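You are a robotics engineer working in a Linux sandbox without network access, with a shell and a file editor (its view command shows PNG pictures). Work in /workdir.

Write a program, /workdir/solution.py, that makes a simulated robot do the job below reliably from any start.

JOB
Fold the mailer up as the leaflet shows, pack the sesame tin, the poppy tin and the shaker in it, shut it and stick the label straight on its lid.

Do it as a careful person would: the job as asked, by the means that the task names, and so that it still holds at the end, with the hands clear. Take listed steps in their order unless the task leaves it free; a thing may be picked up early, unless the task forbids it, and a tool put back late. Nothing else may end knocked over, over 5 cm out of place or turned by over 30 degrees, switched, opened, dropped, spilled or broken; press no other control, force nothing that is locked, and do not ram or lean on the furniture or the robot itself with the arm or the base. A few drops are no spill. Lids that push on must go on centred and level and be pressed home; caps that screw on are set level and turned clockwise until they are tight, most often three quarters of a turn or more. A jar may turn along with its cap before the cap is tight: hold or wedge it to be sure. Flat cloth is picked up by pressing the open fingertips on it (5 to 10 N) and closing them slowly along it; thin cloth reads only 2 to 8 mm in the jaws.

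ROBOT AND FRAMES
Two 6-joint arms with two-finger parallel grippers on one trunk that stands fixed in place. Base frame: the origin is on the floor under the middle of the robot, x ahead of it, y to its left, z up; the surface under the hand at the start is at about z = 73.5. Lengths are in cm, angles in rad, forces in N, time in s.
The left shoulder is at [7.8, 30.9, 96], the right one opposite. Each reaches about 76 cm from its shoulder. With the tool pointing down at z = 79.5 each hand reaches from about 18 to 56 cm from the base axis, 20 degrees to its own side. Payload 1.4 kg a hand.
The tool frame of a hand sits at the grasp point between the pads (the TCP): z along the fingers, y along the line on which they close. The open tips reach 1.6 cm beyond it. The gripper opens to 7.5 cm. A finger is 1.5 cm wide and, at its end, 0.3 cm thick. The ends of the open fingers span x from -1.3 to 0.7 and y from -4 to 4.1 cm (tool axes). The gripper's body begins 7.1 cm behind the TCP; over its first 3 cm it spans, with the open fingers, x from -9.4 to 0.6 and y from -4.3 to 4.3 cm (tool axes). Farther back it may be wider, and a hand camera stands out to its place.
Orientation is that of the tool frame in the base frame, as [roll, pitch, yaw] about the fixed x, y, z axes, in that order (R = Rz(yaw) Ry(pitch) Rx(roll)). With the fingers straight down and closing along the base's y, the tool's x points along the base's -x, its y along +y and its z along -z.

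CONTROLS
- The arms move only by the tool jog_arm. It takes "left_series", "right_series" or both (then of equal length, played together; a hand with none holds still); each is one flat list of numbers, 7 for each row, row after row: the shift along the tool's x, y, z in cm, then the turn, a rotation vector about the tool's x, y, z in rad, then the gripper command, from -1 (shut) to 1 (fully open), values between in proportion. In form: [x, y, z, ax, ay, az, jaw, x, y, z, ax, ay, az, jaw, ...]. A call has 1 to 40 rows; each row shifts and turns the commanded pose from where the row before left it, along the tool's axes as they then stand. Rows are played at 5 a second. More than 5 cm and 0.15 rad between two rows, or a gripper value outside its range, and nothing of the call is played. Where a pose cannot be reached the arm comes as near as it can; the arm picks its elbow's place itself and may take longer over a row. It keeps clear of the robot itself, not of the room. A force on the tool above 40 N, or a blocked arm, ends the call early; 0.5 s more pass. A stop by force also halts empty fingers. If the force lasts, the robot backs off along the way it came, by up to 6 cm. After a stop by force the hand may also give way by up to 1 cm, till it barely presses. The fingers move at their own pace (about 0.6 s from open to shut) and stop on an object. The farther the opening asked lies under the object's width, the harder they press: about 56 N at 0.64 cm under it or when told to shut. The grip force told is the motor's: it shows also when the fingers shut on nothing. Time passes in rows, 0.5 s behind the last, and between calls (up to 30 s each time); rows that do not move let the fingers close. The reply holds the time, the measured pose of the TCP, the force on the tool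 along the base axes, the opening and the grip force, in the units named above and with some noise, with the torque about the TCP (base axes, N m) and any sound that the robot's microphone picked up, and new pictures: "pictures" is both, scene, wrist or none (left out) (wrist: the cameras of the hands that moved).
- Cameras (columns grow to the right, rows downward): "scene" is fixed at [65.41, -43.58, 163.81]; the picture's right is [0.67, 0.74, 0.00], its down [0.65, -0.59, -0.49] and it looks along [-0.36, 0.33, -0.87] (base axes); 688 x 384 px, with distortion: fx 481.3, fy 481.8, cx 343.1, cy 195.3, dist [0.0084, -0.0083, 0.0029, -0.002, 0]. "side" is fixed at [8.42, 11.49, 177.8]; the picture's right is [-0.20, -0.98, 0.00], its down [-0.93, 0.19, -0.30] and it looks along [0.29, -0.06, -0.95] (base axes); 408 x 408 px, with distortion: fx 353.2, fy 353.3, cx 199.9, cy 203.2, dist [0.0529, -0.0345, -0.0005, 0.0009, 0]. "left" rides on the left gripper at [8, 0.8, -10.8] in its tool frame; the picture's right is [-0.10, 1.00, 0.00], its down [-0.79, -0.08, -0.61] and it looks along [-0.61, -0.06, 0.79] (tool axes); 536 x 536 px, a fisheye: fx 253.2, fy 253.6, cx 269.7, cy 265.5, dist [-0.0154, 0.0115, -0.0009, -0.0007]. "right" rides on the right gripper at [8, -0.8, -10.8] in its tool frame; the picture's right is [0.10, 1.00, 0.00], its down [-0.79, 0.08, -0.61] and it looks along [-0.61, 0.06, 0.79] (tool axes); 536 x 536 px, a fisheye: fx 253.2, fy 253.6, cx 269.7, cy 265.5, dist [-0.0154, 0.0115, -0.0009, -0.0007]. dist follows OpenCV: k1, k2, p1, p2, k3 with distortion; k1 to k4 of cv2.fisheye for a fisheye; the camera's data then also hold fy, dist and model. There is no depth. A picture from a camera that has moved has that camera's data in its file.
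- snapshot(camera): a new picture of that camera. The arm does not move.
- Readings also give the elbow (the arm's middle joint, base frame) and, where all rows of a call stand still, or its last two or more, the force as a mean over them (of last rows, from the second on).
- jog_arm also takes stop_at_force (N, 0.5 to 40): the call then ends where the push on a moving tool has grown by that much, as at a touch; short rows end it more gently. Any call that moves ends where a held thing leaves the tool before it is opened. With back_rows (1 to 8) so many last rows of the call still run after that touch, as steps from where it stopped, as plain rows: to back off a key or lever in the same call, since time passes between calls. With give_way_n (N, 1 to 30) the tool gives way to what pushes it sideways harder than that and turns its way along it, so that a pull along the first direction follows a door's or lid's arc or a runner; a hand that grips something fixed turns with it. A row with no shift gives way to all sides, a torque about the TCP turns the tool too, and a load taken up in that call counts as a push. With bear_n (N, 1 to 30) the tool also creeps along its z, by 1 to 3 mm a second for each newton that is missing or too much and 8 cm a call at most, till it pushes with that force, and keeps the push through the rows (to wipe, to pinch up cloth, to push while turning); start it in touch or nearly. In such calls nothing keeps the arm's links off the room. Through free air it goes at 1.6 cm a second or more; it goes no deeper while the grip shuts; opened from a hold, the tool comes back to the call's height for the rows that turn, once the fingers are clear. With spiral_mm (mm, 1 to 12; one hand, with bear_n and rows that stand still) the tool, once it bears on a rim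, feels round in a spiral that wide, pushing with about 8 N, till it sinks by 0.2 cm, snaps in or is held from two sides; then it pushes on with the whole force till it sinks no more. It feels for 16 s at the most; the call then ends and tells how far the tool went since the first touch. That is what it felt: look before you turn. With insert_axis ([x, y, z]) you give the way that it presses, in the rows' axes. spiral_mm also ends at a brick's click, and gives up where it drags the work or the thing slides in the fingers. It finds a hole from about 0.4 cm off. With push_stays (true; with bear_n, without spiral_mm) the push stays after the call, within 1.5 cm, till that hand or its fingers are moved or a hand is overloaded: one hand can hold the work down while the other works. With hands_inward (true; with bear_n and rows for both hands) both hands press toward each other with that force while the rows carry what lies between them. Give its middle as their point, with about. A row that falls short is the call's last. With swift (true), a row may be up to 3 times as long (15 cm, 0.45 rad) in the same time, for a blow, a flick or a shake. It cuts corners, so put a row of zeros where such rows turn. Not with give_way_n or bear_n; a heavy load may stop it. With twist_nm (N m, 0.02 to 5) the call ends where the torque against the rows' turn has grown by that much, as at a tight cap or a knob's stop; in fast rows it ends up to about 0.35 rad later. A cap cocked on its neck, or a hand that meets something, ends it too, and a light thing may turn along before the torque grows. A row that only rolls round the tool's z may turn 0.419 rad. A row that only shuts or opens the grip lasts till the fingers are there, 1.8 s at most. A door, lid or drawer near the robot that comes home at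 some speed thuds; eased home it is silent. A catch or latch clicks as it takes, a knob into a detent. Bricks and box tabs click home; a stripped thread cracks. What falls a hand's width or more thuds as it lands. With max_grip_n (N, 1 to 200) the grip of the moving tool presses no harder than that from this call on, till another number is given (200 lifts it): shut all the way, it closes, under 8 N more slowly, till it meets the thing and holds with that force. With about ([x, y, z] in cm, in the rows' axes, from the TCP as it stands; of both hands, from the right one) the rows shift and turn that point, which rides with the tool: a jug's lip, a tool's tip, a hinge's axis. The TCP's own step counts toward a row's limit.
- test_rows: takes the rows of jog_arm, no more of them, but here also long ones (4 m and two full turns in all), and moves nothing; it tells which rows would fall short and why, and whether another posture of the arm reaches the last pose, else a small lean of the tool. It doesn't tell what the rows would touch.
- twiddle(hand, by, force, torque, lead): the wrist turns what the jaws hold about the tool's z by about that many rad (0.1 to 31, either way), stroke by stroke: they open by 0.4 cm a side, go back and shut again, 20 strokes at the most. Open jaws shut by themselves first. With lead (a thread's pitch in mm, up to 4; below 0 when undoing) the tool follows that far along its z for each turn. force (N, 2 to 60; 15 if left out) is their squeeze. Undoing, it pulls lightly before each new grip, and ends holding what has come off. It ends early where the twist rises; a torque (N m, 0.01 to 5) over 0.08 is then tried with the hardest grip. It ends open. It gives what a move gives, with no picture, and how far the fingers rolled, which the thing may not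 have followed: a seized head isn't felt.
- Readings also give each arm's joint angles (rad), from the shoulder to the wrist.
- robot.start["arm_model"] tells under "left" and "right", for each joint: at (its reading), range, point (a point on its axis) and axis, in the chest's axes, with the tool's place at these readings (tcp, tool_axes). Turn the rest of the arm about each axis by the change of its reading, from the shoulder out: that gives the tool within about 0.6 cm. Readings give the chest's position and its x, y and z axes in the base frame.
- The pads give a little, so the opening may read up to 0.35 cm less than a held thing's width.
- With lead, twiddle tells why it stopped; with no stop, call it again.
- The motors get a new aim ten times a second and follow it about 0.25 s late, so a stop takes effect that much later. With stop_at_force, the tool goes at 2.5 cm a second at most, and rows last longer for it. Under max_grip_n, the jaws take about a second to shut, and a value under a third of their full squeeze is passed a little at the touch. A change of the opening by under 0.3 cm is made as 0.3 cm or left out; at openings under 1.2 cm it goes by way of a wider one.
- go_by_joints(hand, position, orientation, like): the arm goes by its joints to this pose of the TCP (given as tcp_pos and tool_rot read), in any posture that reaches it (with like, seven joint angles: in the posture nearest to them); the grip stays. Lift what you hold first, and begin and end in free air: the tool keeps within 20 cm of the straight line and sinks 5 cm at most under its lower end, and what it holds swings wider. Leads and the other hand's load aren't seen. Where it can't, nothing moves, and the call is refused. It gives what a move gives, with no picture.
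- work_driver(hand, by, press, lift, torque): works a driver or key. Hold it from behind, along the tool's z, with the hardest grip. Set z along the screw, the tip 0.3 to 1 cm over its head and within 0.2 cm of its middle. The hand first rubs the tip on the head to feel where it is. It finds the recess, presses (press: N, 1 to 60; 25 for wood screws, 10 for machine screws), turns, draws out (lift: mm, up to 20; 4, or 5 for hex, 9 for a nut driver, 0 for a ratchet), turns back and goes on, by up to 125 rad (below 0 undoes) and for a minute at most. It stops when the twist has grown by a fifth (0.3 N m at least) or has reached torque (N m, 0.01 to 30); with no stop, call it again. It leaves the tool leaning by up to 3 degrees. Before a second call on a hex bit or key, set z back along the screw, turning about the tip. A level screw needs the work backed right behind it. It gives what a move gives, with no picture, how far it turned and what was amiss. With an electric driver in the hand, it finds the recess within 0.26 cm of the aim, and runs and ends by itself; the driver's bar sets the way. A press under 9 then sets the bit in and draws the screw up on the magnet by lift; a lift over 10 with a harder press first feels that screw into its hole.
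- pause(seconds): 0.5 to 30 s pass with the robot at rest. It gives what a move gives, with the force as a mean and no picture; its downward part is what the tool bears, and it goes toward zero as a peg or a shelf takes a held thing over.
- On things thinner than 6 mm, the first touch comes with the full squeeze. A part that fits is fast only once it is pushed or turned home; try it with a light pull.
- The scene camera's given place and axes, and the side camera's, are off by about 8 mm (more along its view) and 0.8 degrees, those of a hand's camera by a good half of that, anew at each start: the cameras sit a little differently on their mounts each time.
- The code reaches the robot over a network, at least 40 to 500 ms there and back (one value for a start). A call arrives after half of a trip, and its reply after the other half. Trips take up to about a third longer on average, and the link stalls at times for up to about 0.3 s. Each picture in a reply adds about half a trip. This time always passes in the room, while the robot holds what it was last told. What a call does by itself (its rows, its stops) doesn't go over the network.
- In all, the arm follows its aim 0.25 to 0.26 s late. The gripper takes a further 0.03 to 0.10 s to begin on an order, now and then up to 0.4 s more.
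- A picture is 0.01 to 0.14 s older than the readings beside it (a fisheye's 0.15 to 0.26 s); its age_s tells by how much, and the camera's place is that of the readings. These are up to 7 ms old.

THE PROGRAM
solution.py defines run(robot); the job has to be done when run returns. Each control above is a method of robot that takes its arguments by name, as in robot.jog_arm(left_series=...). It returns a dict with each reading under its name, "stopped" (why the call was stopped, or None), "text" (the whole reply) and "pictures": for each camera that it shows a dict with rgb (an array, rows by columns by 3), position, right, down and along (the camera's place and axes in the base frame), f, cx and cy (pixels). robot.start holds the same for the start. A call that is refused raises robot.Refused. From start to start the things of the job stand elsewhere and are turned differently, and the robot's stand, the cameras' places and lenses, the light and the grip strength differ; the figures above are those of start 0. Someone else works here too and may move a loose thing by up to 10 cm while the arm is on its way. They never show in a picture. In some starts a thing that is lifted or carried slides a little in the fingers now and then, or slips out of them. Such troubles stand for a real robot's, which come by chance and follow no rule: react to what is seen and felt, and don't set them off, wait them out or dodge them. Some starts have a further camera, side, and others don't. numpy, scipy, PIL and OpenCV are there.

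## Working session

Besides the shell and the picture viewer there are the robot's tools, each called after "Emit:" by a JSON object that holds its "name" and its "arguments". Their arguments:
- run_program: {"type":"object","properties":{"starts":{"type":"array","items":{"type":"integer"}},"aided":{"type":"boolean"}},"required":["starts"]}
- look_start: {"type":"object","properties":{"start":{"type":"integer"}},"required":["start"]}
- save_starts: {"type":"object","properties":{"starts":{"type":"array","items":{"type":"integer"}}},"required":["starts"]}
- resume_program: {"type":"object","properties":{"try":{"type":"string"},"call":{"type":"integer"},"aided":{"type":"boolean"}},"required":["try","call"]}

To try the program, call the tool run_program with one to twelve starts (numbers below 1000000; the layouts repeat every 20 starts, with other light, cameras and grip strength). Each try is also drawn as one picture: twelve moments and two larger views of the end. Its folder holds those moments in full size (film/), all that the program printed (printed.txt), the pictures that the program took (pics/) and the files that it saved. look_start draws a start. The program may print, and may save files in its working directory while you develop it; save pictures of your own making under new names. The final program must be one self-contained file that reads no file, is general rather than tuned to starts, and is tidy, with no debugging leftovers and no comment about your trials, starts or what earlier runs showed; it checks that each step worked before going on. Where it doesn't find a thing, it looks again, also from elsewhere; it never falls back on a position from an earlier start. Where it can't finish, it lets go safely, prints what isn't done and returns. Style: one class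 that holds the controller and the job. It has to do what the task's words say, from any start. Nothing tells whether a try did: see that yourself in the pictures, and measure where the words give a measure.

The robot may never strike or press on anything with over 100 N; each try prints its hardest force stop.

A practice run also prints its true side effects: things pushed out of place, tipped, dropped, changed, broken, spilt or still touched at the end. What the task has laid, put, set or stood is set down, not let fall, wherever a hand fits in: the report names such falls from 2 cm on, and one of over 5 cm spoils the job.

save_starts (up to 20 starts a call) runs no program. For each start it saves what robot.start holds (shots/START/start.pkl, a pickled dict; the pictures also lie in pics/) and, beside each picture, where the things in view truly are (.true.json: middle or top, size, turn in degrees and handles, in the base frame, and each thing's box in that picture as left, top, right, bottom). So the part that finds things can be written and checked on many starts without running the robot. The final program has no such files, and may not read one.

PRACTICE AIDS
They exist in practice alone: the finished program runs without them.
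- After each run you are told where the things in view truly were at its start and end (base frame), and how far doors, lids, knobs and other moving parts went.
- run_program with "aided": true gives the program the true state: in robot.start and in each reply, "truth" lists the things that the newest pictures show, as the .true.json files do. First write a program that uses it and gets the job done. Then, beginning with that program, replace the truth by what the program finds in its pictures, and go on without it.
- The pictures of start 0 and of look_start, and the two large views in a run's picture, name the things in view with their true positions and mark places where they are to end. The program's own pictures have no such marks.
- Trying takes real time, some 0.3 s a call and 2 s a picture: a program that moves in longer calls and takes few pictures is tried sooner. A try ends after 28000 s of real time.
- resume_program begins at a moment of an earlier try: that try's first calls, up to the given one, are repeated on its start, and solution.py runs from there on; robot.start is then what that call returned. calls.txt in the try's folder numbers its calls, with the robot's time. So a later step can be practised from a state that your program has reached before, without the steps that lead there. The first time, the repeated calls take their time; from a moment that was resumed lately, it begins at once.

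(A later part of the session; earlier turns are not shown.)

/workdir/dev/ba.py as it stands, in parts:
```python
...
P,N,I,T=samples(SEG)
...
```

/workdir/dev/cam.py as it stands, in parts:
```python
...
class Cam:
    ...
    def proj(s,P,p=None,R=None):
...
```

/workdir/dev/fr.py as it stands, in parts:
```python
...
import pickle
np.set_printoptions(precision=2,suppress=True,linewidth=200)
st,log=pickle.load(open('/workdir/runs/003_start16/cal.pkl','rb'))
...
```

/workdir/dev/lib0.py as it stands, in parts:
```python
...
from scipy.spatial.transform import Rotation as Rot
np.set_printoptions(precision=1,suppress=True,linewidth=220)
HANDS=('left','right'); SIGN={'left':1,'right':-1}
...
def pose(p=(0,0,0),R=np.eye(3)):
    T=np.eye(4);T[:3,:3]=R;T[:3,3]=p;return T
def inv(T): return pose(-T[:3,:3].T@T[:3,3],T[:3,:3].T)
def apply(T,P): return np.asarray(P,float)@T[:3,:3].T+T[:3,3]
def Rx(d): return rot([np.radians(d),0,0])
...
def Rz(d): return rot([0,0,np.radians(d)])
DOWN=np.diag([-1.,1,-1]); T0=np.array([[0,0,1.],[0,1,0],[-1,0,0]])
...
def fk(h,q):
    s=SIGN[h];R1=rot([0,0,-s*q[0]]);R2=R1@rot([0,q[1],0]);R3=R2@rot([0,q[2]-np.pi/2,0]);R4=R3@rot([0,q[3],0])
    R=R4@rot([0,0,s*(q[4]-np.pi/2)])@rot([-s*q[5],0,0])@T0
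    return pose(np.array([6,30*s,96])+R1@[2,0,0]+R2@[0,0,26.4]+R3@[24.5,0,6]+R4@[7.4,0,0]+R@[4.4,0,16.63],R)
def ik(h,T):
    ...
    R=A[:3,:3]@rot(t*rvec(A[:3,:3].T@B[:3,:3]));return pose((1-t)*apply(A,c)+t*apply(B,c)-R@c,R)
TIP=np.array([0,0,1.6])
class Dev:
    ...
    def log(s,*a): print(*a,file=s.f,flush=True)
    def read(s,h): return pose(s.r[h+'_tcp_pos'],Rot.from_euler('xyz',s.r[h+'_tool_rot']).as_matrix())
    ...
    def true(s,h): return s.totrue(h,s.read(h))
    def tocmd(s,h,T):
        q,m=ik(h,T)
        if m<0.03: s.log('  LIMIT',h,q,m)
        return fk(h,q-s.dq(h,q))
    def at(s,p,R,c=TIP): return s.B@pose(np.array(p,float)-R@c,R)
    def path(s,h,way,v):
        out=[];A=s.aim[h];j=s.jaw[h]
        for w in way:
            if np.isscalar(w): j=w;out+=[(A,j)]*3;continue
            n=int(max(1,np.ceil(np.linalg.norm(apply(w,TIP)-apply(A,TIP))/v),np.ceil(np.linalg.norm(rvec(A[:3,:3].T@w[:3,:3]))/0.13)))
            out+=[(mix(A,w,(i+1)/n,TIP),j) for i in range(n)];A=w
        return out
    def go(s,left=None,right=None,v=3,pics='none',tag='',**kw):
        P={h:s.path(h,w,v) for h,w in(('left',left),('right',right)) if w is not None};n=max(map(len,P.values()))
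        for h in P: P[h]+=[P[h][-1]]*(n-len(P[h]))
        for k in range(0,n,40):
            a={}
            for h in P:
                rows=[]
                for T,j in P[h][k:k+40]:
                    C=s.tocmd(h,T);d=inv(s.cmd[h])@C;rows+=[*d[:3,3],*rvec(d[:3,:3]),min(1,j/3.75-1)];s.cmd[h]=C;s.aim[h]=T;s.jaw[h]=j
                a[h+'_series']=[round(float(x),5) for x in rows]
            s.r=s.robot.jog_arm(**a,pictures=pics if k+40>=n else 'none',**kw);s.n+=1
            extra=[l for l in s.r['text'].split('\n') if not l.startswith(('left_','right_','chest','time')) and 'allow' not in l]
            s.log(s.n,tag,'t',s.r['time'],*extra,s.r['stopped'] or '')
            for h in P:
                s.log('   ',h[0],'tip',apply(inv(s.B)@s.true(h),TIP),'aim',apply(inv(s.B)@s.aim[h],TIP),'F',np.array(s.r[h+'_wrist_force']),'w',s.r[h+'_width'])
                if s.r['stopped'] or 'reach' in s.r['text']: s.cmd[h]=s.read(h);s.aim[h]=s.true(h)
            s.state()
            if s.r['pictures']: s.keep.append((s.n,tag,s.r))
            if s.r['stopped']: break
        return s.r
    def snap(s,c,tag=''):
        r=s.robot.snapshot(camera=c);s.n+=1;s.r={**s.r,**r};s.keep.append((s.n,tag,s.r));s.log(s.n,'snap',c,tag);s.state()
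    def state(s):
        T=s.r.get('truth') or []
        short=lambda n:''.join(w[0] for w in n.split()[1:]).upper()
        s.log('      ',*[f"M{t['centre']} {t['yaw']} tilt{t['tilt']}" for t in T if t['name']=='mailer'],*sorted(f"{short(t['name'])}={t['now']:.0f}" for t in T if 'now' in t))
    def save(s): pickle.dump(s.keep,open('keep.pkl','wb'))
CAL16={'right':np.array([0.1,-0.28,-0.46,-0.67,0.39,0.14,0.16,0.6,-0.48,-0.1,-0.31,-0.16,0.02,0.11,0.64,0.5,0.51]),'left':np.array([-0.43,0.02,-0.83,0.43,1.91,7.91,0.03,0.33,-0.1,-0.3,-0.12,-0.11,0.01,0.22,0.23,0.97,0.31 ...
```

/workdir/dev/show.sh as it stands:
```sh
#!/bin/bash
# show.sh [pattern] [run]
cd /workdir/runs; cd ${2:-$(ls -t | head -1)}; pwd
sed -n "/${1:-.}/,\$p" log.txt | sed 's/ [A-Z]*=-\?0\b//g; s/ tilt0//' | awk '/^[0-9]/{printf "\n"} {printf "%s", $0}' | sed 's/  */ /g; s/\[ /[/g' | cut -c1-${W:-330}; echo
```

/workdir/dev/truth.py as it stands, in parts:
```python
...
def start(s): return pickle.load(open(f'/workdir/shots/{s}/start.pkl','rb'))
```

Emit:
{"name": "run_program", "arguments": {"starts": [16], "aided": true}}

```text
start 16: the program ran to its end; ended at 65 s after 38 calls; force stops 2, the hardest at 40 N; side effects: none; picture: runs/007_start16/film.png
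truly, at the start (base frame, cm): mailer middle [28.3, -1.7, 73.6], turned -89.0 degrees; sesame tin middle [66.3, 25.2, 74.7], turned -146.0 degrees; mailer inside top [28.7, -1.7, 73.8], turned -89.0 degrees; poppy tin middle [54.9, 18.0, 74.7], turned -46.0 degrees; shaker middle [45.6, 27.9, 75.2], turned 151.0 degrees; label middle [48.3, -29.9, 81.0], turned -102.0 degrees; mailer left inner wall middle [27.8, 18.5, 73.6], turned to 0.0 degrees (shut 90.0, open 0.0); mailer left wall top middle [27.9, 15.3, 73.6], turned to 0.0 degrees (shut 90.0, open 0.0); mailer left back ear middle [36.4, 11.5, 73.6], turned to 0.0 degrees (shut 90.0, open 0.0); mailer left outer wall middle [28.0, 12.1, 73.6], turned to 0.0 degrees (shut 90.0, open 0.0); mailer left lid wing middle [45.0, 10.5, 73.6], turned to 0.0 degrees (shut 90.0, open 0.0); mailer right outer wall middle [28.6, -15.4, 73.6], turned to 0.0 degrees (shut 90.0, open 0.0); mailer right front ear middle [20.2, -14.9, 73.6], turned to -0.0 degrees (shut 90.0, open 0.0); mailer front wall middle [19.8, -1.9, 73.6], turned to -0.0 degrees (shut 90.0, open 0.0); mailer right wall top middle [28.7, -18.7, 73.6], turned to 0.0 degrees (shut 90.0, open 0.0); mailer left front ear middle [19.6, 11.1, 73.6], turned to -0.0 degrees (shut 90.0, open 0.0)
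truly, at the end (base frame, cm): mailer middle [28.5, -3.1, 73.7], turned -87.0 degrees; sesame tin middle [66.3, 25.2, 74.7], turned -146.0 degrees; mailer inside top [28.9, -3.1, 73.8], turned -87.0 degrees; poppy tin middle [54.9, 18.0, 74.7], turned -46.0 degrees; shaker middle [45.6, 27.9, 75.2], turned 151.0 degrees; label middle [48.3, -29.9, 81.0], turned -102.0 degrees; mailer right inner wall middle [29.4, -23.2, 73.7], turned to 0.1 degrees (shut 90.0, open 0.0); mailer right wall top middle [29.2, -20.1, 73.7], turned to -0.0 degrees (shut 90.0, open 0.0); mailer left inner wall middle [27.6, 17.1, 73.7], turned to -0.0 degrees (shut 90.0, open 0.0); mailer left wall top middle [27.7, 13.9, 73.7], turned to 0.0 degrees (shut 90.0, open 0.0); mailer right outer wall middle [29.1, -16.8, 73.7], turned to 0.0 degrees (shut 90.0, open 0.0); mailer left outer wall middle [27.8, 10.6, 73.7], turned to -0.0 degrees (shut 90.0, open 0.0); mailer right back ear middle [37.5, -15.7, 73.7], turned to 0.0 degrees (shut 90.0, open 0.0); mailer right front ear middle [20.6, -16.4, 73.7], turned to 0.0 degrees (shut 90.0, open 0.0); mailer left back ear middle [36.3, 10.3, 73.7], turned to 0.0 degrees (shut 90.0, open 0.0); mailer left front ear middle [19.5, 9.5, 73.7], turned to 0.0 degrees (shut 90.0, open 0.0)
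truly, parts that move: mailer left inner wall turns from 90 (shut) to 0 (open) degrees: 0 at the start, 0 to 0.3 on the way, -0 at the end; mailer left wall top turns from 90 (shut) to 0 (open) degrees: 0 at the start, 0 to 0.3 on the way, 0 at the end; mailer left back ear turns from 90 (shut) to 0 (open) degrees: 0 at the start, 0 to 0 on the way, 0 at the end; mailer left outer wall turns from 90 (shut) to 0 (open) degrees: 0 at the start, 0 to 0 on the way, -0 at the end; mailer left lid wing turns from 90 (shut) to 0 (open) degrees: 0 at the start, 0 to 0 on the way, 0 at the end; mailer right outer wall turns from 90 (shut) to 0 (open) degrees: 0 at the start, 0 to 0 on the way, 0 at the end; mailer right front ear turns from 90 (shut) to 0 (open) degrees: -0 at the start, -0 to -0 on the way, 0 at the end; mailer front wall turns from 90 (shut) to 0 (open) degrees: -0 at the start, -0 to -0 on the way, -0 at the end
```

```bash
/workdir/dev/show.sh push
```

```text
/workdir/runs/007_start16

3 push 25 0 t 9.5 l tip [0.2 24.2 -0.1] aim [-0. 22. -0.3] F [1.7 11.5 12. ] w 0.0 M[28.3, -1.7, 73.7] -89.0
4 lift t 10.6 l tip [-0.2 22.3 0.4] aim [-0. 22. 0.5] F [5.1 0.5 -5.2] w 0.0 M[28.3, -1.7, 73.7] -89.0[[27.8, 20.5, 73.7]]
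5 lift t 11.6 l tip [0. 22.3 0.8] aim [-0. 22. 1.] F [1.2 -0.4 -1.9] w 0.0 M[28.3, -1.7, 73.7] -89.0[[27.8, 20.5, 73.7]]
6 lift t 12.6 l tip [0. 22.2 1.3] aim [-0. 22. 1.5] F [-1.3 0.7 0.4] w 0.0 M[28.3, -1.7, 73.7] -89.0[[27.8, 20.5, 73.7]]
7 lift t 13.5 l tip [-0.1 22.3 1.8] aim [-0. 22. 2.] F [0.6 0.4 -1.7] w 0.0 M[28.3, -1.7, 73.7] -89.0[[27.8, 20.5, 73.7]]
8 lift t 14.5 l tip [-0. 22.3 2.2] aim [-0. 22. 2.5] F [0.8 -1. -1.3] w 0.0 M[28.3, -1.7, 73.7] -89.0[[27.8, 20.5, 73.7]]
9 push 35 0 t 19.1 l tip [0.5 23. -0.1] aim [-0. 21.8 -0.3] F [-3.1 6.8 7.8] w 0.0 M[28.3, -1.7, 73.7] -89.0
10 lift t 20.3 l tip [0.4 23. -0.1] aim [-0. 21.8 0.5] F [2.3 6.1 -2.2] w 0.0 M[28.3, -1.7, 73.7] -89.0[[27.8, 20.5, 73.7]]
11 lift t 21.2 l tip [0.2 22.5 0.6] aim [-0. 21.8 1. ] F [0.9 2.5 -1.9] w 0.0 M[28.3, -1.7, 73.7] -89.0[[27.8, 20.5, 73.7]]
12 lift t 22.2 l tip [0.2 22.2 1.3] aim [-0. 21.8 1.5] F [1.4 0.9 -1.2] w 0.0 M[28.3, -1.7, 73.7] -89.0[[27.8, 20.5, 73.7]]
13 lift t 23.1 l tip [0.1 22.1 1.8] aim [-0. 21.8 2. ] F [-0.3 -0.1 -1. ] w 0.0 M[28.3, -1.7, 73.7] -89.0[[27.8, 20.5, 73.7]]
14 lift t 24.1 l tip [-0. 22.1 2.1] aim [-0. 21.8 2.5] F [0.6 1. -4. ] w 0.0 M[28.3, -1.7, 73.7] -89.0[[27.8, 20.5, 73.7]]
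15 push 45 0 t 28.6 stops so far: 1, the hardest at 40 N stopped in row 20 (left hand): the force on the tool passed its limit at 40 N (the readings are from after the stop); the commanded pose is now the measured one stopped in row 20 (left hand): the force on the tool passed its limit at 40 N (the readings are from after the s
16 lift t 30.3 stops so far: 1, the hardest at 40 N l tip [0.2 21.8 0.2] aim [0. 21.5 0.5] F [0.9 1.8 -0.8] w 0.0 M[28.4, -2.8, 73.7] -88.0[[27.5, 19.4, 73.7]]
17 lift t 31.3 stops so far: 1, the hardest at 40 N l tip [0.3 21.8 0.5] aim [0. 21.5 1. ] F [1.9 1.8 -1.9] w 0.0 M[28.4, -2.8, 73.7] -88.0[[27.5, 19.4, 73.7]]
18 lift t 32.3 stops so far: 1, the hardest at 40 N l tip [0.2 21.7 1. ] aim [0. 21.5 1.5] F [3.4 2.7 -4.8] w 0.0 M[28.4, -2.8, 73.7] -88.0[[27.5, 19.4, 73.7]]
19 lift t 33.2 stops so far: 1, the hardest at 40 N l tip [0.2 21.7 1.5] aim [0. 21.5 2. ] F [1.4 1.9 -3.1] w 0.0 M[28.4, -2.8, 73.7] -88.0[[27.5, 19.4, 73.7]]
20 lift t 34.2 stops so far: 1, the hardest at 40 N l tip [0.2 21.7 1.9] aim [0. 21.5 2.5] F [0.9 0.1 -2.2] w 0.0 M[28.4, -2.8, 73.7] -88.0[[27.5, 19.4, 73.7]]
21 push 35 3 t 38.8 stops so far: 1, the hardest at 40 N l tip [0.3 23. 0.6] aim [-0. 20.3 0.6] F [-1.8 17.3 20.7] w 3.02 M[28.4, -2.8, 73.7] -88.0
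22 lift t 40.0 stops so far: 1, the hardest at 40 N l tip [0.1 20.9 1.2] aim [-0. 20.3 1.4] F [2.3 1.9 2.4] w 3.0 M[28.4, -2.8, 73.7] -88.0[[27.5, 19.4, 73.7]]
23 lift t 40.9 stops so far: 1, the hardest at 40 N l tip [0.1 20.8 1.3] aim [-0. 20.3 1.9] F [2.5 1.7 -4.8] w 3.0 M[28.4, -2.8, 73.7] -88.0[[27.5, 19.4, 73.7]]
24 lift t 41.9 stops so far: 1, the hardest at 40 N l tip [0.1 20.7 1.6] aim [-0. 20.3 2.4] F [0.6 0.7 -0.8] w 3.0 M[28.4, -2.8, 73.7] -88.0[[27.5, 19.4, 73.7]]
25 lift t 42.9 stops so far: 1, the hardest at 40 N l tip [0.1 20.8 2.1] aim [-0. 20.3 2.9] F [-1.8 0.2 -0.9] w 3.0 M[28.4, -2.8, 73.7] -88.0[[27.5, 19.4, 73.7]]
26 lift t 43.8 stops so far: 1, the hardest at 40 N l tip [-0. 20.8 2.6] aim [-0. 20.3 3.4] F [0.3 0.2 -1.7] w 3.0 M[28.4, -2.8, 73.7] -88.0[[27.5, 19.4, 73.7]]
27 push 55 3 t 48.7 stops so far: 2, the hardest at 40 N stopped in row 22 (left hand): the force on the tool passed its limit at 40 N (the readings are from after the stop); the commanded pose is now the measured one stopped in row 22 (left hand): the force on the tool passed its limit at 40 N (the readings are from after the s
28 lift t 51.1 stops so far: 2, the hardest at 40 N l tip [0.1 20.7 1.6] aim [0. 20.6 1.7] F [2.8 3.1 -4.2] w 3.0 M[28.5, -3.0, 73.7] -88.0[[27.5, 19.2, 73.7]]
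29 lift t 52.0 stops so far: 2, the hardest at 40 N l tip [0.1 20.6 1.9] aim [0. 20.6 2.2] F [0. -0.6 -2.2] w 3.0 M[28.5, -3.0, 73.7] -88.0[[27.5, 19.2, 73.7]]
30 lift t 53.0 stops so far: 2, the hardest at 40 N l tip [0.1 20.6 2.4] aim [0. 20.6 2.7] F [2. 3.6 -1.9] w 3.0 M[28.5, -3.0, 73.7] -88.0[[27.5, 19.2, 73.7]]
31 lift t 54.0 stops so far: 2, the hardest at 40 N l tip [0.1 20.6 3. ] aim [0. 20.6 3.2] F [0. 0. -1.2] w 3.0 M[28.5, -3.0, 73.7] -88.0[[27.5, 19.2, 73.7]]
32 lift t 55.0 stops so far: 2, the hardest at 40 N l tip [0.1 20.6 3.5] aim [0. 20.6 3.7] F [0.2 -1.4 -5.9] w 3.0 M[28.5, -3.0, 73.7] -88.0[[27.5, 19.2, 73.7]]
33 push 10 3 t 60.0 stops so far: 2, the hardest at 40 N l tip [-0. 20.5 0.3] aim [0. 20. -0.] F [-1.5 0.8 4.6] w 3.0 M[28.5, -3.1, 73.7] -87.0
34 lift t 61.1 stops so far: 2, the hardest at 40 N l tip [0.1 20.3 0.4] aim [0. 20. 0.8] F [0.9 -0.3 -1.8] w 3.0 M[28.5, -3.1, 73.7] -87.0[[27.5, 19.1, 73.7]]
35 lift t 62.1 stops so far: 2, the hardest at 40 N l tip [0.1 20.3 0.9] aim [0. 20. 1.3] F [0. -0.7 -1.8] w 3.0 M[28.5, -3.1, 73.7] -87.0[[27.5, 19.1, 73.7]]
36 lift t 63.0 stops so far: 2, the hardest at 40 N l tip [0.2 20.3 1.4] aim [0. 20. 1.8] F [-0.3 0.8 -2.8] w 3.0 M[28.5, -3.1, 73.7] -87.0[[27.5, 19.1, 73.7]]
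37 lift t 64.0 stops so far: 2, the hardest at 40 N l tip [0.1 20.3 1.9] aim [0. 20. 2.3] F [-2.8 1.2 -2.4] w 3.0 M[28.5, -3.1, 73.7] -87.0[[27.5, 19.1, 73.7]]
38 lift t 65.0 stops so far: 2, the hardest at 40 N l tip [0.1 20.3 2.4] aim [0. 20. 2.8] F [0.2 0.2 -2.8] w 3.0 M[28.5, -3.1, 73.7] -87.0[[27.5, 19.1, 73.7]]
```

```bash
cd /workdir/dev; python3 - <<'E'
s=open('lib0.py').read()
s=s.replace("precision=1","precision=2")
s=s.replace("    def at(s,p,R,c=TIP): return s.B@pose(np.array(p,float)-R@c,R)","""    def at(s,p,R,c=TIP): return s.B@pose(np.array(p,float)-R@c,R)
    def push(s,h,T,F,c=TIP):
        q,_=ik(h,T);p=apply(T,c);J=np.array([(apply(fk(h,q+e*1e-4),c)-p)*100 for e in np.eye(6)])
        return fk(h,q+J@(s.B[:3,:3]@np.array(F,float))/KP)
    def loc(s,h,c=TIP): return apply(inv(s.B)@s.true(h),c)
    def tr(s,n): return [t for t in s.r['truth'] if t['name']==('mailer '+n).strip()][0]
    def reframe(s): t=s.tr('');s.B=pose([*t['centre'][:2],73.5],Rz(t['yaw']+90))""")
s=s.replace("TIP=np.array([0,0,1.6])","TIP=np.array([0,0,1.6]);KP=np.array([80,80,80,40,10,10.])")
s=s.replace("if s.r['pictures']: s.keep.append((s.n,tag,s.r))","s.keep.append((s.n,tag,s.r,dict(s.cmd)))")
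s=s.replace("*extra,s.r['stopped'] or '')","*[e[:150] for e in extra if not e.startswith('stops so')])")
open('lib0.py','w').write(s)
E
cat > e1.py <<'E'
def run(robot):
    d=Dev(robot,CAL16,pose([28.3,-1.7,73.5],Rz(1.35)))
    at=d.at;tr=d.tr;L='left'
    RR=Rx(20)@DOWN;R=Rx(-35)@DOWN
    d.go(left=[at([0,25,8],R),0],right=[at([3,-5,8],RR),0])
    d.go(left=[at([0,25,2],R)],right=[at([3,-5,1.5],RR),at([3,-5,.3],RR),d.push('right',at([3,-5,.3],RR),[0,0,-22])],v=1,pics='wrist')
    def flick(name,u,e,tilt,w,F,v):
        d.reframe();R=Rx(-tilt)@DOWN;c=np.array([0,w/2,1.6])
        d.go(left=[at([u,e+.5,3],R,c),w],v=2)
        d.go(left=[at([u,e+.5,-.6],R,c)],v=.4,tag=f'touch {name} {tilt} {w} {F} {v}');z=d.loc(L,c)[2];d.log(d.loc(L,c))
        d.go(left=[at([u,e-.3,z-.25],R,c),d.push(L,at([u,e-.3,z-.2],R,c),[0,-F,0],c)],v=.3,tag='push');d.log(d.loc(L,c))
        d.go(left=[d.push(L,at([u,e-.5,z+1.5],R,c),[0,-F,F*.4],c)],v=v,tag='flick');d.log(d.loc(L,c),tr(name)['handles'])
        d.go(left=[at([u,e+.5,2],R,c)],v=2,tag='off');d.log(tr(name)['handles'])
        return tr(name)['handles'][0][2]>74.0
    for a in((8,4,12,4),(30,0,15,4),(50,4,20,4)):
        if flick('left back ear',8,15.8,*a): break
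    for a in((50,4,15,1),(30,0,12,4),(8,4,12,4)):
        if flick('left inner wall',0,23,*a): break
    # ramp: right finger still on the table, left hand drags the blank onto it
    d.reframe();R=Rx(-5)@DOWN;RR=Rx(57)@DOWN;c=np.array([0,-3.5,1.6])
    d.go(left=[at([0,20,8],R),0],right=[at([3,-5,8],Rx(20)@DOWN)])
    d.go(left=[at([0,0,8],R),at([0,0,2],R)],right=[at([-1,-19,12],RR),7])
    d.go(left=[at([0,0,-.4],R),at([0,8,-.4],R)],v=.4,tag='drag');d.go(left=[at([0,8,3],R)],v=1)
    d.reframe()
    d.go(right=[at([0,-23.7,4],RR,c)],left=[at([0,-3,2],R)],pics='wrist')
    d.go(right=[at([0,-23.7,0],RR,c),d.push('right',at([0,-23.7,0],RR,c),[0,0,-15],c)],left=[at([0,-3,.3],R),d.push(L,at([0,-3,.3],R),[0,0,-10])],v=.4,tag='ramp');d.log(d.loc('right',c))
    for y in(-4.5,-6,-8): d.go(left=[d.push(L,at([0,y,.3],R),[0,0,-10])],v=.4,tag='onto');d.snap('right')
    d.save()
E
cat lib0.py e1.py > ../solution.py
```

```text
(no output)
```

Emit:
{"name": "run_program", "arguments": {"starts": [16], "aided": true}}

```text
start 16: the program ran to its end; ended at 77 s after 34 calls; force stops 1, the hardest at 40 N; side effects: gift box is still touched; gift box right inner is still touched; picture: runs/008_start16/film.png
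truly, at the start (base frame, cm): mailer middle [28.3, -1.7, 73.6], turned -89.0 degrees; sesame tin middle [66.3, 25.2, 74.7], turned -146.0 degrees; mailer inside top [28.7, -1.7, 73.8], turned -89.0 degrees; poppy tin middle [54.9, 18.0, 74.7], turned -46.0 degrees; shaker middle [45.6, 27.9, 75.2], turned 151.0 degrees; label middle [48.3, -29.9, 81.0], turned -102.0 degrees; mailer left inner wall middle [27.8, 18.5, 73.6], turned to 0.0 degrees (shut 90.0, open 0.0); mailer left wall top middle [27.9, 15.3, 73.6], turned to 0.0 degrees (shut 90.0, open 0.0); mailer left back ear middle [36.4, 11.5, 73.6], turned to 0.0 degrees (shut 90.0, open 0.0); mailer left outer wall middle [28.0, 12.1, 73.6], turned to 0.0 degrees (shut 90.0, open 0.0); mailer left lid wing middle [45.0, 10.5, 73.6], turned to 0.0 degrees (shut 90.0, open 0.0); mailer right outer wall middle [28.6, -15.4, 73.6], turned to 0.0 degrees (shut 90.0, open 0.0); mailer right front ear middle [20.2, -14.9, 73.6], turned to -0.0 degrees (shut 90.0, open 0.0); mailer front wall middle [19.8, -1.9, 73.6], turned to -0.0 degrees (shut 90.0, open 0.0); mailer right wall top middle [28.7, -18.7, 73.6], turned to 0.0 degrees (shut 90.0, open 0.0); mailer left front ear middle [19.6, 11.1, 73.6], turned to -0.0 degrees (shut 90.0, open 0.0)
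truly, at the end (base frame, cm): mailer middle [28.1, -2.2, 73.6], turned -86.0 degrees; sesame tin middle [66.3, 25.2, 74.7], turned -146.0 degrees; mailer inside top [28.5, -2.2, 73.8], turned -86.0 degrees; poppy tin middle [54.9, 18.0, 74.7], turned -46.0 degrees; shaker middle [45.6, 27.9, 75.2], turned 151.0 degrees; label middle [48.3, -29.9, 81.0], turned -102.0 degrees; mailer right inner wall middle [29.7, -22.3, 73.6], turned to 0.1 degrees (shut 90.0, open 0.0); mailer right wall top middle [29.4, -19.1, 73.6], turned to -0.1 degrees (shut 90.0, open 0.0); mailer right outer wall middle [29.2, -15.9, 73.6], turned to 0.0 degrees (shut 90.0, open 0.0); mailer front wall middle [19.6, -2.9, 73.7], turned to 0.0 degrees (shut 90.0, open 0.0); mailer back wall middle [36.6, -1.5, 73.6], turned to 0.0 degrees (shut 90.0, open 0.0); mailer right back ear middle [37.5, -14.5, 73.7], turned to 0.0 degrees (shut 90.0, open 0.0); mailer right front ear middle [20.7, -15.8, 73.7], turned to 0.0 degrees (shut 90.0, open 0.0); mailer left outer wall middle [27.0, 11.5, 73.7], turned to 0.1 degrees (shut 90.0, open 0.0); mailer lid middle [45.0, -0.9, 73.6], turned to -0.0 degrees (shut 90.0, open 0.0); mailer left front ear middle [18.7, 10.1, 73.7], turned to 0.0 degrees (shut 90.0, open 0.0)
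truly, parts that move: mailer left inner wall turns from 90 (shut) to 0 (open) degrees: 0 at the start, 0 to 1.1 on the way, -0 at the end; mailer left wall top turns from 90 (shut) to 0 (open) degrees: 0 at the start, -0.2 to 1.2 on the way, -0.2 at the end; mailer left back ear turns from 90 (shut) to 0 (open) degrees: 0 at the start, 0 to 40.1 on the way, 15.5 at the end; mailer left outer wall turns from 90 (shut) to 0 (open) degrees: 0 at the start, 0 to 1.4 on the way, 0.1 at the end; mailer left lid wing turns from 90 (shut) to 0 (open) degrees: 0 at the start, 0 to 0 on the way, -0 at the end; mailer right outer wall turns from 90 (shut) to 0 (open) degrees: 0 at the start, 0 to 0.8 on the way, 0 at the end; mailer right front ear turns from 90 (shut) to 0 (open) degrees: -0 at the start, -0 to -0 on the way, 0 at the end; mailer front wall turns from 90 (shut) to 0 (open) degrees: -0 at the start, -0 to -0 on the way, 0 at the end
```

```bash
/workdir/dev/show.sh
```

```text
/workdir/runs/008_start16

1 t 3.4 l tip [0.03 24.95 8.2 ] aim [-0. 25. 8.] F [0.2 0.4 -0.2] w 0.0 r tip [2.92 -4.9 8.06] aim [3. -5. 8.] F [0.5 0.1 -0.5] w 0.0 M[28.3, -1.7, 73.6] -89.0
2 t 7.2 l tip [0.04 25.02 2.12] aim [-0. 25. 2.] F [-0.1 0.1 1.8] w 0.0 r tip [2.86 -5.36 0.16] aim [0.73 -9.61 -3.93] F [-0.6 0.1 20.5] w 0.0 M[28.3, -1.7, 73.6] -89.0
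3 t 10.1 l tip [8.02 14.35 3.47] aim [8. 14.32 3.28] F [-2.6 1.1 0.5] w 4.0 M[28.3, -1.7, 73.6] -89.0
4 touch left back ear 8 4 12 4 t 12.5 l tip [8.09 14.22 0.23] aim [8. 14.32 -0.32] F [-1.1 1.2 2.9] w 4.0 M[28.3, -1.7, 73.6] -89.0[8.09 16.2 -0.05]
5 push t 17.7 l tip [7.9 13.24 0.56] aim [7.48 7.99 2.16] F [-4.2 12.4 0.7] w 4.08 M[28.3, -1.7, 73.6] -89.0 LBE=3[7.89 15.21 0.27]
6 flick t 18.4 l tip [7.96 12.15 3.76] aim [7.84 7.36 4.81] F [1.6 11.1 2. ] w 4.08 M[28.3, -1.7, 73.6] -89.0 LBE=40[7.95 14.11 3.38] [[36.0, 12.4, 76.5]]
7 off t 19.8 l tip [8.03 14.11 2.53] aim [8. 14.32 2.28] F [0.7 -0.5 1.6] w 4.0 M[28.3, -1.7, 73.6] -89.0 LBE=16[[36.0, 13.3, 74.8]]
8 t 22.2 l tip [0.35 22.15 4.44] aim [0. 22.21 4.53] F [-0.1 -0.3 0.8] w 4.0 M[28.3, -1.7, 73.6] -89.0 LBE=16
9 touch left inner wall 50 4 15 1 t 24.8 l tip [-0.01 22.21 1.43] aim [0. 22.21 0.93] F [-2.6 -2.3 6.1] w 4.0 M[28.3, -1.7, 73.6] -89.0 LBE=16[-0.03 23.49 -0.1 ]
10 push t 29.3 stopped in row 19 (right hand): the force on the tool passed its limit at 40 N (the readings are from after the stop); the commanded pose is now the m l tip [0.03 21.21 1.48] aim [-0.48 18.18 4.27] F [-1.3 1.5 -0.2] w 4.0 M[28.4, -2.5, 73.7] -88.0 LBE=16 ROW=1[0.02 22.48 -0.06]
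11 flick t 31.7 l tip [0.13 17.21 7.7 ] aim [-0.05 17.36 7.53] F [3.5 5.1 -4.8] w 4.0 M[28.4, -2.5, 73.6] -88.0 LBE=16 ROW=1[0.02 18.01 5.87] [[27.7, 19.7, 73.8]]
12 off t 33.3 l tip [0. 21.94 3.7 ] aim [0. 22.21 3.53] F [3.2 0.6 -0.9] w 4.0 M[28.4, -2.5, 73.6] -88.0 LBE=16 ROW=1[[27.7, 19.7, 73.8]]
13 t 35.4 l tip [0.06 23.36 3.06] aim [-0. 23.5 3. ] F [2.2 0.7 -1.1] w 0.0 M[28.4, -2.5, 73.6] -88.0 LBE=16 ROW=1
14 touch left inner wall 30 0 12 4 t 38.0 l tip [0.27 23.22 -0.12] aim [-0. 23.5 -0.6] F [-1.3 0.7 5.3] w 0.0 M[28.4, -2.5, 73.6] -88.0 LBE=16 ROW=1[0.27 23.22 -0.12]
15 push t 42.1 l tip [-0.41 19.01 2.08] aim [-0.36 19.11 1.88] F [-1. 0.8 0.7] w 0.0 M[28.3, -3.0, 73.6] -87.0 LBE=16[-0.41 19.01 2.08]
16 flick t 42.9 l tip [-0.2 18.31 4.51] aim [-0.1 18.26 4.5 ] F [-1.7 -0.8 -4.3] w 0.0 M[28.4, -3.0, 73.6] -87.0 LBE=16[-0.2 18.31 4.51] [[27.2, 19.2, 73.7]]
17 off t 44.1 l tip [-0. 23.25 2.1 ] aim [-0. 23.5 2. ] F [-2.2 -2.4 1.6] w 0.0 M[28.4, -3.0, 73.6] -87.0 LBE=16[[27.2, 19.2, 73.7]]
18 t 46.0 l tip [-0.07 21.31 3.17] aim [-0. 21.52 3.28] F [-0.9 0.5 -1.8] w 4.0 M[28.4, -3.0, 73.6] -87.0 LBE=16
19 touch left inner wall 8 4 12 4 t 48.4 l tip [0.07 21.18 0.29] aim [-0. 21.52 -0.32] F [-1.2 0.4 5.8] w 4.0 M[28.4, -3.0, 73.6] -87.0 LBE=16[0.07 23.15 -0.03]
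20 push t 53.2 l tip [-1.12 18.83 1.11] aim [0.12 15.81 1.9 ] F [-1.7 6.2 -0.1] w 4.05 M[28.4, -4.7, 73.6] -84.0 LBE=16 LIW=1 LOW=1 LWT=1[-1.17 20.78 0.66]
21 flick t 54.0 l tip [-0.45 16.81 3.78] aim [0.35 15.28 4.14] F [4.2 0.7 -3.6] w 4.0 M[28.5, -5.0, 73.6] -84.0 LBE=16[-0.51 18.72 3.16] [[26.1, 17.1, 73.7]]
22 off t 55.4 l tip [0.33 21.05 2.54] aim [0. 21.52 2.28] F [0.6 -0.6 -0.5] w 4.0 M[28.5, -5.0, 73.6] -84.0 LBE=16[[26.1, 17.1, 73.7]]
23 t 57.1 l tip [-0.01 19.87 7.97] aim [-0. 20. 8.] F [-0.1 1.7 -1.8] w 0.0 r tip [4.68 -3.58 11.9 ] aim [3. -5. 8.] F [-0.7 1. -1. ] w 0.0 M[28.5, -5.0, 73.7] -84.0 LBE=16
24 t 59.5 l tip [0.19 -0.31 2.91] aim [0. 0. 2.] F [-0.9 0.3 2.5] w 0.0 r tip [0.49 -17.85 13.47] aim [-1. -19. 12.] F [-1.2 0.3 0.2] w 7.02 M[28.5, -5.0, 73.7] -84.0 LBE=16
25 drag t 65.3 l tip [0.1 6.96 0.37] aim [-0. 8. -0.4] F [1.9 -3.1 0.3] w 0.0 M[28.1, -2.2, 73.6] -86.0 LBE=16
26 t 66.7 l tip [-0.33 7.86 3.11] aim [-0. 8. 3.] F [-0.8 -0.2 -1.5] w 0.0 M[28.1, -2.2, 73.7] -86.0 LBE=16
27 t 67.9 l tip [0.1 -3.15 2.7 ] aim [-0. -3. 2.] F [-4.5 5.7 1.8] w 0.0 r tip [1.78 -19.93 8.68] aim [-0. -21.79 6.94] F [0.3 -1. 1.6] w 7.02 M[28.1, -2.2, 73.7] -86.0 LBE=16
28 ramp t 72.6 l tip [-0.11 -2.66 0.3 ] aim [-0.54 -0.77 -2.24] F [-1.3 0.3 8.3] w 0.0 r tip [1.23 -19.49 3.3 ] aim [-1.47 -23.56 -0.03] F [-0.5 0. 5.6] w 6.99 M[28.1, -2.2, 73.6] -86.0[1.44 -21.03 0.16]
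29 onto t 73.9 l tip [-0.21 -2.77 0.29] aim [-0.52 -2.2 -2.4 ] F [-0.6 4.8 8.9] w 0.0 M[28.1, -2.2, 73.6] -86.0
30 snap right M[28.1, -2.2, 73.6] -86.0
31 onto t 75.4 l tip [-0.25 -2.86 0.25] aim [-0.51 -3.64 -2.57] F [-4.3 10.7 11.8] w 0.0 M[28.1, -2.2, 73.6] -86.0
32 snap right M[28.1, -2.2, 73.6] -86.0
33 onto t 77.0 l tip [-0.31 -2.97 0.29] aim [-0.49 -5.56 -2.81] F [0. 9.5 12.4] w 0.0 M[28.1, -2.2, 73.6] -86.0
34 snap right M[28.1, -2.2, 73.6] -86.0
```

```bash
cd /workdir/dev; sed -n 1,9p ../runs/008_start16/calls.txt; python3 - <<'E'
s=open('lib0.py').read()
s=s.replace("""                if s.r['stopped'] or 'reach' in s.r['text']: s.cmd[h]=s.read(h);s.aim[h]=s.true(h)
""","""            for h in HANDS:
                if s.r['stopped'] or h+' hand out of reach' in s.r['text']: s.cmd[h]=s.read(h);s.aim[h]=s.true(h)
""")
s=s.replace("precision=2","precision=1")
open('lib0.py','w').write(s)
E
cat > e1.py <<'E'
def run(robot):
    d=Dev(robot,CAL16,pose([28.3,-1.7,73.5],Rz(1.35)))
    at=d.at;tr=d.tr;L='left';Rr='right'
    RR=Rx(20)@DOWN;c=np.array([0,2,1.6])
    d.aim={Rr:d.push(Rr,at([3,-5,.3],RR),[0,0,-22]),L:at([8,16.3,2],Rx(-8)@DOWN,c)};d.cmd={h:d.tocmd(h,d.aim[h]) for h in HANDS}
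    d.log(list(robot.start))
    R=Rx(-40)@DOWN
    arc=lambda a,r=4.3,u=8,v=10.48:at([u,v+r*np.cos(np.radians(a)),.15+r*np.sin(np.radians(a))],R)
    d.go(left=[at([8,16.3,3.5],Rx(-8)@DOWN,c),at([8,17,4],R),0,at([8,17,.4],R),arc(5)],v=1,tag='under')
    for a in(60,90,115,140):
        d.go(left=[arc(b) for b in range(20,a,15)]+[arc(a),0],v=1.5,tag=f'fold {a}');d.log(d.r.get('left_mean force'))
        d.go(left=[arc(b) for b in range(a-10,max(0,a-100),-20)]+[0],v=2,tag='free')
    d.r=robot.pause(seconds=20);d.n+=1;d.state()
    d.go(left=[at([8,17,9],R)],tag='away')
    def flick(p,R,n,F,w):
        n=np.array(n,float);p=np.array(p,float);c=np.array([0,w/2,1.6]);Z=np.array([0,0,1.])
        d.go(left=[at(p-.5*n+9*Z,R,c),w,at(p-.5*n+2*Z,R,c)],v=3)
        d.go(left=[at(p-.5*n-.6*Z,R,c)],v=.4,tag=f'touch');z=d.loc(L,c)[2];d.log(d.loc(L,c))
        T=at(p+.2*n+(z-.3)*Z,R,c)
        d.go(left=[T,d.push(L,T,F*n,c)],v=.6,tag='push');d.log(d.loc(L,c))
        for k in(.7,1.5,3,4.5):
            d.go(left=[d.push(L,at(p+(.2+k*k/22)*n+(z+k)*Z,R,c),F*n+Z,c)],v=1,tag='flick');d.log(d.loc(L,c))
        d.go(left=[at(p-1*n+4*Z,R,c)],v=2,tag='off',pics='wrist')
    flick([0,23,0],Rx(-8)@DOWN,[0,-1,0],9,4)
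    d.go(left=[at([0,24,7],R),0,at([0,25,1],R),at([0,20,.6],R),arc(10,4.5,0,10.83)],v=1,tag='under')
    for a in(50,75):
        d.go(left=[arc(b,4.5,0,10.83) for b in [*range(20,a,15),a]]+[0],v=1.5,tag=f'fold {a}');d.log(d.r.get('left_mean force'))
        d.go(left=[arc(b,4.5,0,10.83) for b in range(a-10,5,-10)]+[0],v=2,tag='free')
    d.snap('left');d.snap('scene')
    d.save()
E
cat lib0.py e1.py > ../solution.py
```

```text
1 3.4 s jog_arm
2 7.2 s jog_arm
3 10.1 s jog_arm
4 12.5 s jog_arm
5 17.7 s jog_arm
6 18.4 s jog_arm
7 19.8 s jog_arm
8 22.2 s jog_arm
9 24.8 s jog_arm
```

Emit:
{"name": "resume_program", "arguments": {"try": "008_start16", "call": 7, "aided": true}}

```text
start 16: the program ran to its end; ended at 92 s after 26 calls; force stops 0; side effects: gift box is still touched; picture: runs/009_start16/film.png
truly, at the start (base frame, cm): mailer middle [28.3, -1.7, 73.6], turned -89.0 degrees; sesame tin middle [66.3, 25.2, 74.7], turned -146.0 degrees; mailer inside top [28.7, -1.7, 73.8], turned -89.0 degrees; poppy tin middle [54.9, 18.0, 74.7], turned -46.0 degrees; shaker middle [45.6, 27.9, 75.2], turned 151.0 degrees; label middle [48.3, -29.9, 81.0], turned -102.0 degrees; mailer left inner wall middle [27.8, 18.5, 73.6], turned to 0.0 degrees (shut 90.0, open 0.0); mailer left wall top middle [27.9, 15.3, 73.6], turned to 0.0 degrees (shut 90.0, open 0.0); mailer left back ear middle [36.4, 11.5, 73.6], turned to 0.0 degrees (shut 90.0, open 0.0); mailer left outer wall middle [28.0, 12.1, 73.6], turned to 0.0 degrees (shut 90.0, open 0.0); mailer left lid wing middle [45.0, 10.5, 73.6], turned to 0.0 degrees (shut 90.0, open 0.0); mailer right outer wall middle [28.6, -15.4, 73.6], turned to 0.0 degrees (shut 90.0, open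 0.0); mailer right front ear middle [20.2, -14.9, 73.6], turned to -0.0 degrees (shut 90.0, open 0.0); mailer front wall middle [19.8, -1.9, 73.6], turned to -0.0 degrees (shut 90.0, open 0.0); mailer right wall top middle [28.7, -18.7, 73.6], turned to 0.0 degrees (shut 90.0, open 0.0); mailer left front ear middle [19.6, 11.1, 73.6], turned to -0.0 degrees (shut 90.0, open 0.0)
truly, at the end (base frame, cm): mailer middle [28.3, -1.7, 73.6], turned -89.0 degrees; sesame tin middle [66.3, 25.2, 74.7], turned -146.0 degrees; mailer inside top [28.7, -1.7, 73.8], turned -89.0 degrees; poppy tin middle [54.9, 18.0, 74.7], turned -46.0 degrees; shaker middle [45.6, 27.9, 75.2], turned 151.0 degrees; label middle [48.3, -29.9, 81.0], turned -102.0 degrees; mailer left wall top middle [27.9, 15.3, 73.7], turned to -0.7 degrees (shut 90.0, open 0.0); mailer left outer wall middle [27.9, 12.0, 73.7], turned to 0.8 degrees (shut 90.0, open 0.0); mailer left inner wall middle [27.8, 18.4, 73.7], turned to -0.6 degrees (shut 90.0, open 0.0); mailer right outer wall middle [28.6, -15.5, 73.7], turned to 0.0 degrees (shut 90.0, open 0.0); mailer back wall middle [36.8, -1.5, 73.6], turned to 0.0 degrees (shut 90.0, open 0.0); mailer right back ear middle [37.0, -14.5, 73.7], turned to 0.0 degrees (shut 90.0, open 0.0); mailer left front ear middle [19.5, 11.0, 73.7], turned to -0.0 degrees (shut 90.0, open 0.0); mailer left back ear middle [36.4, 9.8, 76.0], turned to 70.3 degrees (shut 90.0, open 0.0); mailer right wall top middle [28.7, -18.7, 73.7], turned to -0.0 degrees (shut 90.0, open 0.0); mailer front wall middle [19.8, -1.9, 73.7], turned to 0.0 degrees (shut 90.0, open 0.0)
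truly, parts that move: mailer left inner wall turns from 90 (shut) to 0 (open) degrees: 0 at the start, -0.7 to 12.7 on the way, -0.6 at the end; mailer left wall top turns from 90 (shut) to 0 (open) degrees: 0 at the start, -0.7 to 13 on the way, -0.7 at the end; mailer left back ear turns from 90 (shut) to 0 (open) degrees: 0 at the start, 0 to 135.2 on the way, 70.3 at the end; mailer left outer wall turns from 90 (shut) to 0 (open) degrees: 0 at the start, 0 to 3.5 on the way, 0.8 at the end; mailer left lid wing turns from 90 (shut) to 0 (open) degrees: 0 at the start, 0 to 0 on the way, -0 at the end; mailer right outer wall turns from 90 (shut) to 0 (open) degrees: 0 at the start, 0 to 0 on the way, 0 at the end; mailer right front ear turns from 90 (shut) to 0 (open) degrees: -0 at the start, -0 to -0 on the way, 0 at the end; mailer front wall turns from 90 (shut) to 0 (open) degrees: -0 at the start, -0 to -0 on the way, 0 at the end
```

```bash
W=700 /workdir/dev/show.sh
```

```text
/workdir/runs/009_start16
['stopped', 'text', 'time', 'left_tcp_pos', 'left_tool_rot', 'left_wrist_force', 'left_ft_torque', 'left_width', 'left_grasp_force', 'left_joint angles', 'left_elbow', 'right_tcp_pos', 'right_tool_rot', 'right_wrist_force', 'right_ft_torque', 'right_width', 'right_grasp_force', 'right_joint angles', 'right_elbow', "left joints allow a turn about the tool's z of", 'chest position', 'chest axes', 'truth', 'pictures', 'arm_model']
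1 under t 24.4 l tip [8.4 15.5 0.4] aim [8. 14.8 0.5] F [1. 3.8 0.9] w 0.0 M[28.3, -1.7, 73.6] -89.0 LBE=14
2 fold 60 t 26.4 l tip [8.2 13.2 3.4] aim [8. 12.6 3.9] F [0.1 1.3 -0.4] w 0.0 M[28.3, -1.7, 73.6] -89.0 LBE=57[-0.27, 2.04, -1.08]
3 free t 28.2 l tip [8.3 14.8 1. ] aim [8. 14.7 0.9] F [0. 0.4 0.9] w 0.0 M[28.3, -1.7, 73.6] -89.0 LBE=28
4 fold 90 t 30.6 l tip [7.9 11. 3.9] aim [8. 10.5 4.5] F [1. 1.3 -2. ] w 0.0 M[28.3, -1.7, 73.6] -89.0 LBE=86[-0.13, 2.03, -1.59]
5 free t 32.6 l tip [8.3 14.4 1.7] aim [8. 14.5 1.6] F [-0.3 -0.7 0.7] w 0.0 M[28.3, -1.7, 73.6] -89.0 LBE=43
6 fold 115 t 35.4 l tip [7.9 8.9 3.9] aim [8. 8.7 4. ] F [-0.7 1.5 0.8] w 0.0 M[28.3, -1.7, 73.6] -89.0 LBE=113[-1.23, 2.03, 0.93]
7 free t 37.5 l tip [8.2 14.3 2.1] aim [8. 14.4 2. ] F [-1.8 -0.4 1.3] w 0.0 M[28.3, -1.7, 73.6] -89.0 LBE=58
8 fold 140 t 40.5 l tip [7.9 7.5 3. ] aim [8. 7.2 2.9] F [-1.5 1.5 0.9] w 0.0 M[28.3, -1.7, 73.6] -89.0 LBE=135[-2.75, 1.89, 2.13]
9 free t 42.7 l tip [8.4 13.1 3.7] aim [8. 13.2 3.4] F [-1.7 -0.5 0.8] w 0.0 M[28.3, -1.7, 73.6] -89.0 LBE=70 M[28.3, -1.7, 73.6] -89.0 LBE=70
11 away t 64.4 l tip [8. 16.8 8.7] aim [8. 17. 9.] F [-0.1 0. -3.8] w 0.0 M[28.3, -1.7, 73.6] -89.0 LBE=70
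12 t 67.4 l tip [0.3 21.4 2.5] aim [-0. 21.5 2.3] F [0.1 2.4 4. ] w 4.0 M[28.3, -1.7, 73.6] -89.0
13 touch t 69.4 l tip [0.3 21.4 0.3] aim [-0. 21.5 -0.3] F [-0.2 0.1 6.4] w 4.0 M[28.3, -1.7, 73.6] -89.0[0.3 23.4 -0. ]
14 push t 71.9 l tip [0.2 20.5 0.4] aim [0.1 17.1 1.2] F [2.8 5.4 -0.7] w 4.05 M[28.3, -1.7, 73.6] -89.0 LBE=70[0.2 22.5 0.1]
15 flick t 72.9 l tip [0.1 20.5 1.3] aim [0.1 17. 2.3] F [0.5 5.8 -1. ] w 4.05 M[28.3, -1.7, 73.6] -89.0 LBE=70 LIW=2 LOW=2 LWT=2[0.1 22.4 1. ]
16 flick t 73.7 l tip [0.1 20.3 2.1] aim [0.1 17. 3.1] F [1. 8. -1.9] w 4.05 M[28.3, -1.7, 73.6] -89.0 LBE=70 LIW=6 LOW=2 LWT=6[0.1 22.3 1.8]
17 flick t 74.6 l tip [0.1 19.8 3.7] aim [0. 16.7 4.6] F [-1.5 4.8 -3.9] w 4.05 M[28.3, -1.7, 73.6] -89.0 LBE=70 LIW=13 LOW=4 LWT=13[0.1 21.8 3.4]
18 flick t 75.6 l tip [0. 16.7 5.7] aim [-0. 16.2 6.1] F [-0.9 0.8 -2.6] w 4.0 M[28.3, -1.7, 73.6] -89.0 LBE=70 LIW=-1 LOW=1 LWT=-1[0. 18.7 5.2]
19 off t 77.0 l tip [0.2 21.8 4.4] aim [-0. 22. 4.3] F [2.7 -3. -1. ] w 4.0 M[28.3, -1.7, 73.6] -89.0 LIW=-1 LOW=1 LWT=-1
20 under t 83.4 l tip [-0. 15.3 0.8] aim [-0. 15.3 0.9] F [-0.4 1.7 -0.7] w 0.0 M[28.3, -1.7, 73.6] -89.0 LBE=70 LIW=-1 LOW=1 LWT=-1
21 fold 50 t 85.2 l tip [0.1 13.9 3.4] aim [-0. 13.7 3.6] F [1.6 0. -1.7] w 0.0 M[28.3, -1.7, 73.6] -89.0 LBE=70 LIW=-1 LOW=1 LWT=-1[1.77, 0.64, -2.69]
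22 free t 87.2 l tip [0.1 15.3 1. ] aim [-0. 15.3 0.9] F [-0.2 0.5 0.8] w 0.0 M[28.3, -1.7, 73.6] -89.0 LBE=70 LIW=-1 LOW=1 LWT=-1
23 fold 75 t 89.4 l tip [-0.2 12.1 4.3] aim [-0. 12. 4.5] F [-0.6 0.7 -1.7] w 0.0 M[28.3, -1.7, 73.6] -89.0 LBE=70 LIW=-1 LOW=1 LWT=-1[1.85, 1.01, -2.62]
24 free t 91.7 l tip [0.2 15.2 1.3] aim [-0. 15.2 1.3] F [0.3 -0.5 1. ] w 0.0 M[28.3, -1.7, 73.6] -89.0 LBE=70 LIW=-1 LOW=1 LWT=-1
25 snap left M[28.3, -1.7, 73.6] -89.0 LBE=70 LIW=-1 LOW=1 LWT=-1
26 snap scene M[28.3, -1.7, 73.6] -89.0 LBE=70 LIW=-1 LOW=1 LWT=-1
```

```bash
cd /workdir/dev
python3 -c "
from cam import *; from truth import *
u,v=np.meshgrid(np.arange(95,0,-0.33),np.arange(65,-65,-0.33),indexing='ij');P=np.stack([u,v,0*u+73.5],-1);o=[]
for s in range(20):
    c=Cam(start(s)['pictures']['side']);m=c.proj(P).astype('f4');im=cv2.remap(c.rgb,m[...,0],m[...,1],cv2.INTER_CUBIC)
    for x in range(10,95,10):
        for y in range(-60,61,20): cv2.circle(im,(int((65-y)/.33),int((95-x)/.33)),1,(255,0,0) if x==50 or y==0 else (0,255,0),-1)
    cv2.putText(im,str(s),(5,20),0,.7,(255,255,0),2);o.append(im)
Image.fromarray(np.vstack([np.hstack(o[i:i+5]) for i in range(0,20,5)])).save('v.png')
print([tuple(np.round(start(s)['pictures']['side']['position']).astype(int).tolist()) for s in range(20)])
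"
```

```text
[(8, 11, 178), (8, -4, 176), (24, 13, 187), (7, 8, 211), (7, 18, 178), (22, 4, 177), (18, 1, 178), (8, -4, 172), (22, -4, 180), (59, -7, 180), (57, -7, 183), (12, -7, 173), (59, 7, 211), (8, 16, 177), (18, -6, 176), (28, 0, 179), (12, 3, 175), (33, -3, 175), (19, -15, 175), (5, 13, 213)]
```

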